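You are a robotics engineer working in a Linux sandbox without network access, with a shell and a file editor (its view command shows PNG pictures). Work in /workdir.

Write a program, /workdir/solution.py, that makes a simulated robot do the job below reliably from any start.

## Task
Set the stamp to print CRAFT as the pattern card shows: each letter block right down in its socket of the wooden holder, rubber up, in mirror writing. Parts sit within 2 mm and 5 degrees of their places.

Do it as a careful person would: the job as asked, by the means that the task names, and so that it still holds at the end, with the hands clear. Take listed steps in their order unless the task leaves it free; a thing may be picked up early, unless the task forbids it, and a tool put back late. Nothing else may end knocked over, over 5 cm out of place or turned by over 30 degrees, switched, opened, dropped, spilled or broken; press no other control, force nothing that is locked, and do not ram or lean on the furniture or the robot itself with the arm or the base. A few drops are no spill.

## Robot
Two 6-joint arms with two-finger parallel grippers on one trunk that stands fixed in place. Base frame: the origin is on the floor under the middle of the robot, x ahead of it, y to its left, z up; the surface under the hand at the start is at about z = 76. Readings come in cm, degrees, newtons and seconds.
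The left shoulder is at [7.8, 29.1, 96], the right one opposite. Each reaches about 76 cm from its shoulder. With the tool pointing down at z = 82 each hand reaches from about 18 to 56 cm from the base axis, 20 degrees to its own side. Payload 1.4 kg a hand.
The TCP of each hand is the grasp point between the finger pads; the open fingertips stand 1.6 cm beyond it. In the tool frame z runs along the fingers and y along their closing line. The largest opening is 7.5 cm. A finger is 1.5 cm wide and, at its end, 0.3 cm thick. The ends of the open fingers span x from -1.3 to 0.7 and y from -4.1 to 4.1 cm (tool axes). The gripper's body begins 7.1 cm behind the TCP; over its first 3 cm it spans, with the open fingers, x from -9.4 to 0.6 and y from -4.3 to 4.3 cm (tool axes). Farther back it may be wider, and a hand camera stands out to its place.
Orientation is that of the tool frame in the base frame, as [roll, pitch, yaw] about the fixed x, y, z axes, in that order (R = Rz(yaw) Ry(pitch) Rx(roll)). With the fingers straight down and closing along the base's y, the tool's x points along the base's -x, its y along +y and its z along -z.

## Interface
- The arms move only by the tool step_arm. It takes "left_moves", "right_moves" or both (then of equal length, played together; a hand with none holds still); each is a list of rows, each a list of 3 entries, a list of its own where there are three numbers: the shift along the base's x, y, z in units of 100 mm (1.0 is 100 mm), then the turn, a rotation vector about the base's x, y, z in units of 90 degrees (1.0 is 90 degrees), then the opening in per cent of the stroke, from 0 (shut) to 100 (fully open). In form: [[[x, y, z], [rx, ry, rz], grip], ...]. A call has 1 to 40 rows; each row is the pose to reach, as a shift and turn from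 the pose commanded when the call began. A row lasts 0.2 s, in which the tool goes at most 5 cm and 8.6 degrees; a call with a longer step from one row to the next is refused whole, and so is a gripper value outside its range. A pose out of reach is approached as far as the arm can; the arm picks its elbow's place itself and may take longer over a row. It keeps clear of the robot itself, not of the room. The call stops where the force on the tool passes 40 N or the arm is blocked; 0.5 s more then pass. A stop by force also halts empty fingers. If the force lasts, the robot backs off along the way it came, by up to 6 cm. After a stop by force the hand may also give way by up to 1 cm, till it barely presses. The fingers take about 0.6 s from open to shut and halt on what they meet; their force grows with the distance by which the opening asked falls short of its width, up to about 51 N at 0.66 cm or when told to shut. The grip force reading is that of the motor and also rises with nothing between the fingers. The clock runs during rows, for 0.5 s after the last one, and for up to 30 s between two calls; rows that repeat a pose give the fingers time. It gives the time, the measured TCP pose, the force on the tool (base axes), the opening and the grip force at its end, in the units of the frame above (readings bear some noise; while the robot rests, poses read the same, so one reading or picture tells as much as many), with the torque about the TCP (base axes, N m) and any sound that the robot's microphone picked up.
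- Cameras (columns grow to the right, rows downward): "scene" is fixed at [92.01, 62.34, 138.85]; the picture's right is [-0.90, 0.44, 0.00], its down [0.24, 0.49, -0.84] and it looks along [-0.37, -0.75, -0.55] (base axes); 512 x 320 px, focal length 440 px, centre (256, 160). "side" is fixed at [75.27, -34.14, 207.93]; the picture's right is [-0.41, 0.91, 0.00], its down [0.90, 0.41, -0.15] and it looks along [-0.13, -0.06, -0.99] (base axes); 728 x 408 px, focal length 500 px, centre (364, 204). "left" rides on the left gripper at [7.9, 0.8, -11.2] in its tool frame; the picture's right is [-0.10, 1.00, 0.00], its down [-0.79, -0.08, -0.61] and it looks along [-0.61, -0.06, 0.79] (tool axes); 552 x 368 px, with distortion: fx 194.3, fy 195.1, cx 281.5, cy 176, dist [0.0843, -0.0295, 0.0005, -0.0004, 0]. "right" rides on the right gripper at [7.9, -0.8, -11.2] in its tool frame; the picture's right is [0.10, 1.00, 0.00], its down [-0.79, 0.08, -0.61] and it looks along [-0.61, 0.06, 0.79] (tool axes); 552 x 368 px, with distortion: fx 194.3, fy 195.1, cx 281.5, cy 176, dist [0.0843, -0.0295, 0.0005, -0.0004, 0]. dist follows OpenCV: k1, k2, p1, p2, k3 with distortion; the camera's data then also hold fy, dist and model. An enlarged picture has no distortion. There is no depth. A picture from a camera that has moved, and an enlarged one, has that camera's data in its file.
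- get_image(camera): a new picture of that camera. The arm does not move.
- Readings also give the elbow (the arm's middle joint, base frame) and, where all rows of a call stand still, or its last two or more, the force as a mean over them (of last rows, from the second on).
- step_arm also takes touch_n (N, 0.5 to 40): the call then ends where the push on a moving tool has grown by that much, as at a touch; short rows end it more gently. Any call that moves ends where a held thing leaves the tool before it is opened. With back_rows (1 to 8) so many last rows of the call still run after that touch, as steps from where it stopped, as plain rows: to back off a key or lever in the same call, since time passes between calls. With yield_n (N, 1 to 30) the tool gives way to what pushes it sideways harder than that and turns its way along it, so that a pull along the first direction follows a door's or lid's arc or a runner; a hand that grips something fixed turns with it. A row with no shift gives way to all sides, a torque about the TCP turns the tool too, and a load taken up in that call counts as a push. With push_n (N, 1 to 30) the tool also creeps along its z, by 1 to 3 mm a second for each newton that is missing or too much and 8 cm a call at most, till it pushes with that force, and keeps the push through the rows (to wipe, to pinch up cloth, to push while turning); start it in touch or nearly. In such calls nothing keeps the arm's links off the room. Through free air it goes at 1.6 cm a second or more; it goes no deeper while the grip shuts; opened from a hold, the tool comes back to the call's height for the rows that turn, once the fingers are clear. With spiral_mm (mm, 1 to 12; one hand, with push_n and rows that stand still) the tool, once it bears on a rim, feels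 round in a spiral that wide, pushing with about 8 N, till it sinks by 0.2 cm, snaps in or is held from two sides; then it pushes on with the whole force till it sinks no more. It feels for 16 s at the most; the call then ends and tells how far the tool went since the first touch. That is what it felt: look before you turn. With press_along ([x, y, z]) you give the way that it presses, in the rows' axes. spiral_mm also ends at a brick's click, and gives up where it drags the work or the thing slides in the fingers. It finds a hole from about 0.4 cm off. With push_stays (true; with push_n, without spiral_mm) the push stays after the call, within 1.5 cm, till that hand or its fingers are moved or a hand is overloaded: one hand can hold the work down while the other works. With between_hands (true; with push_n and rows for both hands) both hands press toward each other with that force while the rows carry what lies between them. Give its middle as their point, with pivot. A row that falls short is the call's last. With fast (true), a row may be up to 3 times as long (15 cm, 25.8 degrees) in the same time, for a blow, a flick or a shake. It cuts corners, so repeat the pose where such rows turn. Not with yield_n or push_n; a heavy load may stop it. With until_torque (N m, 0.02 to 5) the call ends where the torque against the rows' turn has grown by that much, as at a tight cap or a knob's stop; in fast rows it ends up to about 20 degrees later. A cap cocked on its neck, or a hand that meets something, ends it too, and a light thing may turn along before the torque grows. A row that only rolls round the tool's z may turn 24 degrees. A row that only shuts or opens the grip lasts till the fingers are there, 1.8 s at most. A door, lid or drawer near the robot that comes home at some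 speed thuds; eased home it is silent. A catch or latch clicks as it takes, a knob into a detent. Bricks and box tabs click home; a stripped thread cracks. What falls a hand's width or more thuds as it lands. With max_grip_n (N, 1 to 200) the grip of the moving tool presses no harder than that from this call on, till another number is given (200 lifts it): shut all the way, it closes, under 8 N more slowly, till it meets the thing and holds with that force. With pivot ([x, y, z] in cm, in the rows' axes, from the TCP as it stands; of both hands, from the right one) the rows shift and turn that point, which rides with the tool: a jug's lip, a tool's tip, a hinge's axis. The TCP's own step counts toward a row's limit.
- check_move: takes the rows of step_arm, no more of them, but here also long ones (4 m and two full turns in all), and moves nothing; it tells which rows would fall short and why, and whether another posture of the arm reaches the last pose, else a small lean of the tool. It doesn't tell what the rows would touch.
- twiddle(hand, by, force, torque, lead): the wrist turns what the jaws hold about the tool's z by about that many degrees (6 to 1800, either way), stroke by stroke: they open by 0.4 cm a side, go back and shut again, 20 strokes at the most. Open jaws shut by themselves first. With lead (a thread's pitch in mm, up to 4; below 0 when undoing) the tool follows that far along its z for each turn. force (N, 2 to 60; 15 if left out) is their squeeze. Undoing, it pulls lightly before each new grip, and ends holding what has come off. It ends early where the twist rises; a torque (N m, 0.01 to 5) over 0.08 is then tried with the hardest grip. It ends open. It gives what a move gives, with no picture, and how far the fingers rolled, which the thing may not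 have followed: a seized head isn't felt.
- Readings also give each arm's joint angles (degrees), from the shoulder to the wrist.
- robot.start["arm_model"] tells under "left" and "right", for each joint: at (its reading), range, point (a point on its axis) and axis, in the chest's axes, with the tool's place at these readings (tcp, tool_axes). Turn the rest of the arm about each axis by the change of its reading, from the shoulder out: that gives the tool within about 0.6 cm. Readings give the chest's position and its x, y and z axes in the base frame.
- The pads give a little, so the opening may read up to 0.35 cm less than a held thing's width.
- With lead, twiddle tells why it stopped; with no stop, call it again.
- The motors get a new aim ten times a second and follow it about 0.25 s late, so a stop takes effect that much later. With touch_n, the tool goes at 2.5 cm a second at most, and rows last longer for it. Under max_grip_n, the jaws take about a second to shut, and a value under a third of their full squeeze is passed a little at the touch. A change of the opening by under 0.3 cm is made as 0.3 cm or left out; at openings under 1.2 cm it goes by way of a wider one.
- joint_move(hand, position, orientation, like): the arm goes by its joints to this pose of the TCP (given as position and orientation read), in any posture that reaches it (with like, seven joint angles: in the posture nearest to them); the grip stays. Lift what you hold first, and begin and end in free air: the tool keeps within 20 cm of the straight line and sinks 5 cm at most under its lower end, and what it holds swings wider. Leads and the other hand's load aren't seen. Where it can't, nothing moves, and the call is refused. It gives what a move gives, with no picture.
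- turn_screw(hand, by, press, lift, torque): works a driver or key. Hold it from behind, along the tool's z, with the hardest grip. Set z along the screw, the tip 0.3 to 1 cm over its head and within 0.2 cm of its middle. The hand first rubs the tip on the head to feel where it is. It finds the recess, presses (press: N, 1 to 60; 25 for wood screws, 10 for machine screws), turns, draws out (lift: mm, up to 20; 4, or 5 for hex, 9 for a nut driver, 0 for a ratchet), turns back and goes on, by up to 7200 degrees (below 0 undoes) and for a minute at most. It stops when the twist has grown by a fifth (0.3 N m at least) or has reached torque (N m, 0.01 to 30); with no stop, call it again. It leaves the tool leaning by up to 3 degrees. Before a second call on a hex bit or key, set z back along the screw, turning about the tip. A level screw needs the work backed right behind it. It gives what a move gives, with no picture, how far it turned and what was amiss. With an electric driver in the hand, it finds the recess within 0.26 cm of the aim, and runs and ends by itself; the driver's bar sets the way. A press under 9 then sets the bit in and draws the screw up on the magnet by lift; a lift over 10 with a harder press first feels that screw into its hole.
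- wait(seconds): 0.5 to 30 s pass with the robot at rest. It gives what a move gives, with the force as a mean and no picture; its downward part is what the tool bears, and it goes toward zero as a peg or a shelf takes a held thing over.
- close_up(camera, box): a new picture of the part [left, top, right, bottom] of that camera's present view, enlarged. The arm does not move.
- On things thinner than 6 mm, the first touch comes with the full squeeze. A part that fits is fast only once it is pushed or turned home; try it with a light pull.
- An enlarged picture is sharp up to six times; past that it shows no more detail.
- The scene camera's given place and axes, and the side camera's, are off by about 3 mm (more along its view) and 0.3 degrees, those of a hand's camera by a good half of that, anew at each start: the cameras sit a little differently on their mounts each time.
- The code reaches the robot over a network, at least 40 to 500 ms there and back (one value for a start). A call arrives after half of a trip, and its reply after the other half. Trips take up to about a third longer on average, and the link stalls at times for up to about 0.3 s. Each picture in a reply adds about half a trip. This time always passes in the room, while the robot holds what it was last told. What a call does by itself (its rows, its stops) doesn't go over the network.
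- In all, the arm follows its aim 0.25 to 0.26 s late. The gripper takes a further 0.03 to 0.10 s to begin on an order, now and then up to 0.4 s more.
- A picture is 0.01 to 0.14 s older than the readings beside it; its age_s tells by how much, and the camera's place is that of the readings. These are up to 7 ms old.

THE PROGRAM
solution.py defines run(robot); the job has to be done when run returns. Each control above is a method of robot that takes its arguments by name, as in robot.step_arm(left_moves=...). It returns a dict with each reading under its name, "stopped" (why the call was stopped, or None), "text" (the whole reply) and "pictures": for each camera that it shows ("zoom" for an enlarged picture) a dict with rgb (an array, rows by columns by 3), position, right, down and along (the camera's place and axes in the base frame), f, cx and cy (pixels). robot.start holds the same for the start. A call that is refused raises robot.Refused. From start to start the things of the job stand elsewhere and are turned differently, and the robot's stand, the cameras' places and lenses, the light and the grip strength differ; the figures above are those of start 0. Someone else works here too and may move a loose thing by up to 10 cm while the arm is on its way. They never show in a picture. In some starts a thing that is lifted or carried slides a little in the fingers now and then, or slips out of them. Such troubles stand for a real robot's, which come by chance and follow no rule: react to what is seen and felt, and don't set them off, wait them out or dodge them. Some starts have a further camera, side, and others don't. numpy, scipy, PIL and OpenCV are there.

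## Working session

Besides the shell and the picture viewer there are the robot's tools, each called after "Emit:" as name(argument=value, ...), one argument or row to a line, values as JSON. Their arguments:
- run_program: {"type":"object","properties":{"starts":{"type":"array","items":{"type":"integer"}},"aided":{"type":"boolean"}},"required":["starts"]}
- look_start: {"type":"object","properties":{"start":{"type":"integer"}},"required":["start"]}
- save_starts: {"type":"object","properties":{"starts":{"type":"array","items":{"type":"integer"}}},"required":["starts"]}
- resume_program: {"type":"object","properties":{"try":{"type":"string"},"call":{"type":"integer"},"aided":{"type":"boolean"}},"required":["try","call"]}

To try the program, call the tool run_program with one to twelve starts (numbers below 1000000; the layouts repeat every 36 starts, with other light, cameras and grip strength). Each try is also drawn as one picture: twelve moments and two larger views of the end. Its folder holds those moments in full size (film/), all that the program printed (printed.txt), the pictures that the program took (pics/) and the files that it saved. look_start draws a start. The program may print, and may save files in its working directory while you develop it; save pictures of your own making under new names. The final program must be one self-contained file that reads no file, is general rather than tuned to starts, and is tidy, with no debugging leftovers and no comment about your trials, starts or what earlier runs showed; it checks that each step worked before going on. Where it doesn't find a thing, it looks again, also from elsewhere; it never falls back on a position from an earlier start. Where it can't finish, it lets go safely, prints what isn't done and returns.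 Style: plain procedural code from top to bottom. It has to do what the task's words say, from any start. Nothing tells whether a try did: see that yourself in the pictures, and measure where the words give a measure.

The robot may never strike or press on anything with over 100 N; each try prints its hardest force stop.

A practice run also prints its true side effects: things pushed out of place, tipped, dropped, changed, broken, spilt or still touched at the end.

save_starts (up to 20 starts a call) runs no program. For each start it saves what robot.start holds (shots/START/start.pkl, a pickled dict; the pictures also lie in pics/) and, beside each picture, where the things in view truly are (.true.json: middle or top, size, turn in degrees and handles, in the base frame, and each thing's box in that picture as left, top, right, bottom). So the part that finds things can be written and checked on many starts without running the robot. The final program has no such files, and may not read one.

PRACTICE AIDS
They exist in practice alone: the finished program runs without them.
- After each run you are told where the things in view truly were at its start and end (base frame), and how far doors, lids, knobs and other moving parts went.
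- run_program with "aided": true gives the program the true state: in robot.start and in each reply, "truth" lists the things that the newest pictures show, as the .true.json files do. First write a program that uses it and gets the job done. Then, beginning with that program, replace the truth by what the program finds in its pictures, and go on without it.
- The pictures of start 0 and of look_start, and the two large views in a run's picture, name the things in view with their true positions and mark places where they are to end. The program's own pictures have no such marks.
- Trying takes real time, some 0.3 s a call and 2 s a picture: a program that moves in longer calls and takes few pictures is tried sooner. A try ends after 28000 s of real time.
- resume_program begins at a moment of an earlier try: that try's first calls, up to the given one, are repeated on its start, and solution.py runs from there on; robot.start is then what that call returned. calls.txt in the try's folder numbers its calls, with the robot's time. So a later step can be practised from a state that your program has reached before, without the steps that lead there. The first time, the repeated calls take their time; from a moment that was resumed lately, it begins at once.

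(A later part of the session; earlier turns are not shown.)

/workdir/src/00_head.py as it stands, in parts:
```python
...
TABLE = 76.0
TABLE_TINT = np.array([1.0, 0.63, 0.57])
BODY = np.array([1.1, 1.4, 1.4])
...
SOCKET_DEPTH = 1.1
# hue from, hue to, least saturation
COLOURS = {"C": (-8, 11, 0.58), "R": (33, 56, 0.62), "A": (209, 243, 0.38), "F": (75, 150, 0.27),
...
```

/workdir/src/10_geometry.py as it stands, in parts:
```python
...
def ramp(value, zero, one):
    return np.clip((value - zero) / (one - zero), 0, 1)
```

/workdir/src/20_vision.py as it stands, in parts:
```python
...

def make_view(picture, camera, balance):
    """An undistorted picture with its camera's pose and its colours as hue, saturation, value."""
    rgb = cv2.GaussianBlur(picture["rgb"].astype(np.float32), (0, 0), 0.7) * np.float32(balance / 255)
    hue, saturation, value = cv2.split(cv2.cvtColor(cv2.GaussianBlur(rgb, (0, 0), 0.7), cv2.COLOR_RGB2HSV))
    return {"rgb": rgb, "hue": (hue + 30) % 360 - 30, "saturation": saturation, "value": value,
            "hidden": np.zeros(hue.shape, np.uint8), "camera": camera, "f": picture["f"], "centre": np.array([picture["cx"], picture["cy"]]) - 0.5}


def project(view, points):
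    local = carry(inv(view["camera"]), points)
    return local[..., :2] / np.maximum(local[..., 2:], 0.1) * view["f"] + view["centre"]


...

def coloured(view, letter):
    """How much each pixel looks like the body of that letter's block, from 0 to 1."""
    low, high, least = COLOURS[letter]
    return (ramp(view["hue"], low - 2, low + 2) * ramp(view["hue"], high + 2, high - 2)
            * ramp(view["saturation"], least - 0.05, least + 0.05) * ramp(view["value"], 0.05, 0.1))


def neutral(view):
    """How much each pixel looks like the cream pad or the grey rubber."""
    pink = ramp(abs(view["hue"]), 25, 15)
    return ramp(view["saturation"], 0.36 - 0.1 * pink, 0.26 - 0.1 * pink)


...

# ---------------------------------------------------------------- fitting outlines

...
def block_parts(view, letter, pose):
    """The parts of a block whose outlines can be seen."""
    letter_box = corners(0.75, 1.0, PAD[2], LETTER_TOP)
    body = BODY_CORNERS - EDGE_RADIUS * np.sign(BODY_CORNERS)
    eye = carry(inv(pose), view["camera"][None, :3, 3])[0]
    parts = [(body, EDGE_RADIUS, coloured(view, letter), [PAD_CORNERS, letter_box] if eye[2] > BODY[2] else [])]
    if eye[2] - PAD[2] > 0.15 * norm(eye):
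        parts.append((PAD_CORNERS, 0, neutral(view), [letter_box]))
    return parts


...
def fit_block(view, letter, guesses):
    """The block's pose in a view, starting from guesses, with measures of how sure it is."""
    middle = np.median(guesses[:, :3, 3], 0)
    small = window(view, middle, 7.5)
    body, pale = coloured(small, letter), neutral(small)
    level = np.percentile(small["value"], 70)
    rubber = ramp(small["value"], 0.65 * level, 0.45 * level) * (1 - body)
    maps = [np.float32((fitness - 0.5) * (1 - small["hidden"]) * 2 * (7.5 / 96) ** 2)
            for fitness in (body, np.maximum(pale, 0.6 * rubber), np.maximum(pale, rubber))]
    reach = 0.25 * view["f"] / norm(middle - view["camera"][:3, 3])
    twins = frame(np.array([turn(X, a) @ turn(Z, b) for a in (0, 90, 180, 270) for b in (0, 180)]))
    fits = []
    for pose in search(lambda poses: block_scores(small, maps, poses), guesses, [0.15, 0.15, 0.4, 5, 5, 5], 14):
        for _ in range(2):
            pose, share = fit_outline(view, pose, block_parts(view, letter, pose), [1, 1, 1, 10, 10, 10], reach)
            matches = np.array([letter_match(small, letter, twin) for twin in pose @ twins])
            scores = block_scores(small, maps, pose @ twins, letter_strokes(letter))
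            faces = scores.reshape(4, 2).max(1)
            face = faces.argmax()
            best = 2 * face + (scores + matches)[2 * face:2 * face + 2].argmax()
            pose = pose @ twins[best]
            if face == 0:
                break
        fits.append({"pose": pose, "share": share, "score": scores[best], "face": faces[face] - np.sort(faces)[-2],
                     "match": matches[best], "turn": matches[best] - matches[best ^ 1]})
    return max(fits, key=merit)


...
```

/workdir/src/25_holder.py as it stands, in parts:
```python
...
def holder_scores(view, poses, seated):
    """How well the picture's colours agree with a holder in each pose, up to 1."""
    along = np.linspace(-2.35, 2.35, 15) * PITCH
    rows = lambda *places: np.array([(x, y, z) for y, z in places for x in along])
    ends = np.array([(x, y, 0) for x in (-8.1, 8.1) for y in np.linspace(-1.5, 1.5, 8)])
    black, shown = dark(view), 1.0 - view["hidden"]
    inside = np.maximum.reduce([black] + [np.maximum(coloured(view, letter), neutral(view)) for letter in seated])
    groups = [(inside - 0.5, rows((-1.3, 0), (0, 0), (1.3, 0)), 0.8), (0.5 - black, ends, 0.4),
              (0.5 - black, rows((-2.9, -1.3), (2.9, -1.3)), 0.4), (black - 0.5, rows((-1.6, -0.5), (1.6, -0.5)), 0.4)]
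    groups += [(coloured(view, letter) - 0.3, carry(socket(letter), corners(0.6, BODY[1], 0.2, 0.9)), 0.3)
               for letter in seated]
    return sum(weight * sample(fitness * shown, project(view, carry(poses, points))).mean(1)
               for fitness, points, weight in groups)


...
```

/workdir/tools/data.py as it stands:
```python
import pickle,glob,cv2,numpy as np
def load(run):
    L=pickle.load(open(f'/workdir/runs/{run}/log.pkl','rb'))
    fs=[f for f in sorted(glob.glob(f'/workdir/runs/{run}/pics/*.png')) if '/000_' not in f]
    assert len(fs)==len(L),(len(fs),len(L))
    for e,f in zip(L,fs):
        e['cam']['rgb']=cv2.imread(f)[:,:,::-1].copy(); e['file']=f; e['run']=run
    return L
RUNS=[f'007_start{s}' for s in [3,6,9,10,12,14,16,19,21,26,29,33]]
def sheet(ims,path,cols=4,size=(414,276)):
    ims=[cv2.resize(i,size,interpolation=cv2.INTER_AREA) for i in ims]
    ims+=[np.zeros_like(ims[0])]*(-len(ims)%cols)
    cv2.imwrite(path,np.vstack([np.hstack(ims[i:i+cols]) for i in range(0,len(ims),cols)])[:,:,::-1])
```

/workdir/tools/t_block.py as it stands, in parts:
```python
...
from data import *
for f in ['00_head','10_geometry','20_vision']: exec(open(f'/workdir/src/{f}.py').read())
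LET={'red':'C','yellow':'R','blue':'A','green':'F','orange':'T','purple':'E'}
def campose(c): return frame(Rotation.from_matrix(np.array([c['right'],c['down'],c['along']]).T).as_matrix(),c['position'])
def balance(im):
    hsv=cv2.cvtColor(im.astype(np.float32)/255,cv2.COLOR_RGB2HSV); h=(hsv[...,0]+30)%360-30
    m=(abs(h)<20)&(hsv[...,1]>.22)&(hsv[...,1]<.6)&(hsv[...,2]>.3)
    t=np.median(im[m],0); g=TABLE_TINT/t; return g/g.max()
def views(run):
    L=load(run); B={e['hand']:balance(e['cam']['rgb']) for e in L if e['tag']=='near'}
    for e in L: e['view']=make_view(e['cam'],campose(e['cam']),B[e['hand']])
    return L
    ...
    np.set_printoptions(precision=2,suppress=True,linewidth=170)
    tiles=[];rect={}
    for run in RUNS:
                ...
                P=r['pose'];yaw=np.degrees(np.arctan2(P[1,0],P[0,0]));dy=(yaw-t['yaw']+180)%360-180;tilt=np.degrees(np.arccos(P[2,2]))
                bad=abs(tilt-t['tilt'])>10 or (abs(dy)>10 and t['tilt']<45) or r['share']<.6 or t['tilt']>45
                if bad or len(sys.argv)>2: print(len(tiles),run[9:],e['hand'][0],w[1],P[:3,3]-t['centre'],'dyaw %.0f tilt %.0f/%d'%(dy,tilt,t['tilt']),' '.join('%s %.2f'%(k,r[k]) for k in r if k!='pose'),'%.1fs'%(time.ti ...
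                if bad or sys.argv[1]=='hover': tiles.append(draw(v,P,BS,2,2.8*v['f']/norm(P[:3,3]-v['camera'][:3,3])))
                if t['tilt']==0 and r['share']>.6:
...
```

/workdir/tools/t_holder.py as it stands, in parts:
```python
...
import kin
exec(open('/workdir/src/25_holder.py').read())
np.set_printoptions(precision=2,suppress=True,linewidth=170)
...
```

View /workdir/out/a.png

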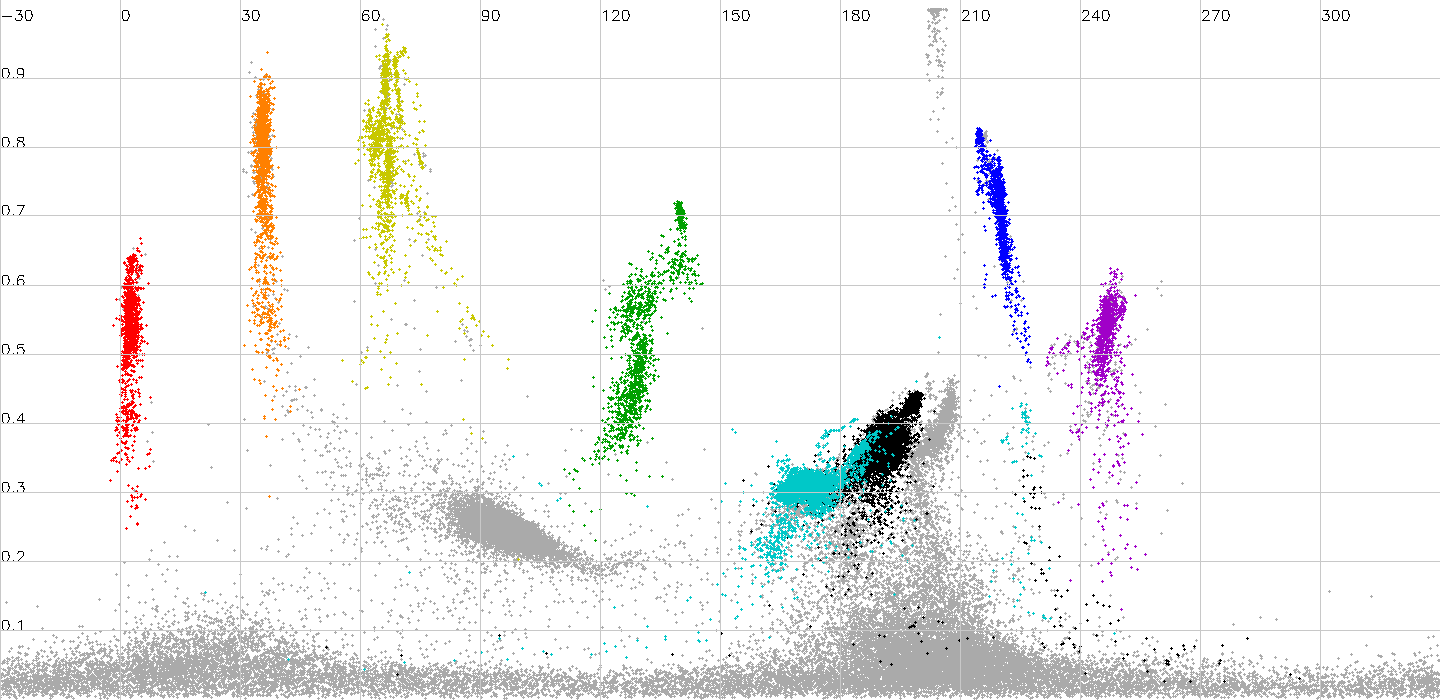

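```bash
cd /workdir && python3 - <<'E'
import re
s=open('src/00_head.py').read()
a=s.index('# hue from'); b=s.index('GLYPHS')
s=s[:a]+'''# Measured against the table's colour: hue from, hue to, least saturation.
COLOURS = {"C": (-10, 14, 0.27), "R": (54, 92, 0.46), "A": (212, 231, 0.36), "F": (113, 150, 0.28),
           "T": (27, 46, 0.45), "E": (234, 265, 0.27), "P": (150, 200, 0.17),
           "pad": (152, 196, 0.17), "grey": (140, 240, 0.08)}
'''+s[b:]
open('src/00_head.py','w').write(s)
s=open('src/20_vision.py').read()
a=s.index('def make_view'); b=s.index('def project')
s=s[:a]+'''def table_colour(rgb):
    """The colour in which a camera sees the table, scaled to a red of 1."""
    hue, saturation, value = cv2.split(cv2.cvtColor(np.float32(rgb) / 255, cv2.COLOR_RGB2HSV))
    colour = np.median(rgb[(abs(hue - 180) > 160) & (abs(saturation - 0.41) < 0.19) & (value > 0.3)], 0)
    return colour / colour[0]


def make_view(picture, camera, table):
    """An undistorted picture with its camera's pose, and its colours measured against the table's."""
    rgb = cv2.GaussianBlur(np.float32(picture["rgb"] / table / 255), (0, 0), 0.7)
    smooth = cv2.GaussianBlur(rgb, (0, 0), 0.7)
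    hue, saturation, _ = cv2.split(cv2.cvtColor(smooth, cv2.COLOR_RGB2HSV))
    return {"rgb": rgb * TABLE_TINT, "hue": (hue + 30) % 360 - 30, "saturation": saturation,
            "value": (smooth * TABLE_TINT).max(2), "hidden": np.zeros(hue.shape, np.uint8), "camera": camera,
            "f": picture["f"], "centre": np.array([picture["cx"], picture["cy"]]) - 0.5}


'''+s[b:]
a=s.index('def coloured'); b=s.index('# ---------------------------------------------------------------- fitting')
s=s[:a]+'''def coloured(view, name):
    """How much each pixel has one of the named colours, from 0 to 1."""
    low, high, least = COLOURS[name]
    return (ramp(view["hue"], low - 2, low + 2) * ramp(view["hue"], high + 2, high - 2)
            * ramp(view["saturation"], least - 0.05, least + 0.05) * ramp(view["value"], 0.03, 0.07))


def dark(view):
    """How much each pixel looks like the holder's black sockets or a rubber letter."""
    level = np.percentile(view["value"], 85)
    return ramp(view["value"], 0.6 * level, 0.42 * level) * coloured(view, "grey") * ramp(view["saturation"], 0.6, 0.5)


'''+s[b:]
s=s.replace('''neutral(view), [letter_box]''','''coloured(view, "pad"), [letter_box]''')
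s=s.replace('''    body, pale = coloured(small, letter), neutral(small)
    level = np.percentile(small["value"], 70)
    rubber = ramp(small["value"], 0.65 * level, 0.45 * level) * (1 - body)
''','''    body, pale = coloured(small, letter), coloured(small, "pad")
    level = np.percentile(small["value"], 70)
    rubber = ramp(small["value"], 0.7 * level, 0.5 * level) * (1 - body)
''')
open('src/20_vision.py','w').write(s)
s=open('src/00_head.py').read().replace('TABLE_TINT = np.array([1.0, 0.63, 0.57])','TABLE_TINT = np.float32([1.0, 0.63, 0.57])'); open('src/00_head.py','w').write(s)
s=open('src/25_holder.py').read().replace('neutral(view)','coloured(view, "pad")'); open('src/25_holder.py','w').write(s)
s=open('tools/t_block.py').read()
a=s.index('def balance'); b=s.index('def views')
s=s[:a]+'balance=table_colour\n'+s[b:]
s=s.replace("'purple':'E'}","'purple':'E','white':'P'}").replace("or t['tilt']>45\n","\n").replace("for f in ['00_head','10_geometry','20_vision']","for f in ['00_head','10_geometry','15_kinematics','20_vision']")
s=s.replace("if bad or sys.argv[1]=='hover'","if bad or len(sys.argv)>2").replace("tiles=[];rect={}","tiles=[];rect={};ST=[]").replace("                if bad or len(sys.argv)>2: print(","                ST.append([r[k] for k in ('share','score','match','turn')]+[abs(tilt-t['tilt'])])\n                if bad or len(sys.argv)>2: print(")
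s+="\n    print(len(ST),np.percentile(ST,[0,5,25,50,95],axis=0))\n"
open('tools/t_block.py','w').write(s)
E
python3 tools/t_block.py hover; cp out/a.png out/c.png; python3 tools/t_block.py far
```

```text
58 [[ 0.72  6.74  0.    0.    0.15]
 [ 0.79  7.01  0.31  0.01  0.54]
 [ 0.86  7.63  0.86  0.44  1.02]
 [ 0.94  8.3   0.89  0.51  2.01]
 [ 1.   10.23  0.92  0.93  5.04]]
0 3 l blue [-1.12 -0.53 -0.37] dyaw -176 tilt 178/90 share 0.97 score 11.78 face 0.05 match 0.00 turn 0.00 0.1s
1 3 l white [-0.47 -0.79 -0.12] dyaw -178 tilt 178/0 share 1.00 score 13.87 face 0.04 match 0.00 turn 0.00 0.4s
2 6 l white [ 1.05 -0.08  0.69] dyaw -177 tilt 179/0 share 1.00 score 13.46 face 0.02 match 0.00 turn 0.00 0.4s
3 9 l white [-0.44 -1.59 -0.67] dyaw 179 tilt 177/0 share 1.00 score 14.25 face 0.01 match 0.00 turn 0.00 0.4s
007_start10 far blue letter block none
4 10 l white [-0.48 -0.78 -0.19] dyaw -177 tilt 177/0 share 1.00 score 17.34 face 0.16 match 0.00 turn 0.00 0.3s
5 12 l white [ 1.23 -0.28  0.58] dyaw -180 tilt 179/0 share 1.00 score 12.64 face 0.00 match 0.00 turn 0.00 0.4s
6 12 r white [ 0.16  0.11 -0.2 ] dyaw -180 tilt 180/0 share 1.00 score 13.54 face 0.03 match 0.00 turn 0.00 0.4s
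7 14 l white [-0.69  0.91 -0.66] dyaw 178 tilt 178/0 share 1.00 score 15.70 face 0.08 match 0.00 turn 0.00 0.5s
8 16 l white [ 0.2  -0.85  0.14] dyaw 177 tilt 179/0 share 0.99 score 15.04 face 0.04 match 0.00 turn 0.00 0.4s
007_start16 far red letter block none
9 16 r white [-0.63 -0.41 -0.54] dyaw -179 tilt 178/0 share 1.00 score 14.69 face 0.03 match 0.00 turn 0.00 0.4s
10 19 l white [-0.89 -0.95  2.43] dyaw -2 tilt 173/0 share 0.79 score 17.15 face 0.01 match 0.00 turn 0.00 0.8s
11 19 r white [0.05 0.83 0.53] dyaw -179 tilt 179/0 share 1.00 score 19.27 face 0.01 match 0.00 turn 0.00 0.3s
12 21 l white [-1.57 -0.83 -0.14] dyaw -178 tilt 175/0 share 1.00 score 20.19 face 0.01 match 0.00 turn 0.00 0.7s
007_start21 far red letter block none
13 21 r white [1.5  0.62 0.32] dyaw -179 tilt 178/0 share 1.00 score 18.13 face 0.02 match 0.00 turn 0.00 0.2s
14 26 l white [-0.24 -0.83 -0.06] dyaw -180 tilt 178/0 share 1.00 score 16.02 face 0.03 match 0.00 turn 0.00 0.6s
15 26 r white [0.82 0.63 0.79] dyaw 179 tilt 179/0 share 1.00 score 14.71 face 0.04 match 0.00 turn 0.00 0.3s
16 29 l white [ 0.48 -0.65  0.59] dyaw -179 tilt 178/0 share 1.00 score 15.76 face 0.02 match 0.00 turn 0.00 0.3s
007_start29 far red letter block none
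17 29 r white [-1.82 -2.31 -1.6 ] dyaw -179 tilt 175/0 share 1.00 score 16.93 face 0.02 match 0.00 turn 0.00 0.4s
18 33 l white [ 0.54 -1.49  0.65] dyaw -179 tilt 178/0 share 1.00 score 15.77 face 0.01 match 0.00 turn 0.00 0.1s
007_start33 far red letter block none
103 [[  0.7    7.36   0.     0.     0.12]
 [  0.8    8.27   0.     0.     0.57]
 [  0.92  10.18   0.78   0.32   1.43]
 [  0.97  12.29   0.87   0.48   2.5 ]
 [  1.    17.32   0.93   0.92 178.72]]
```

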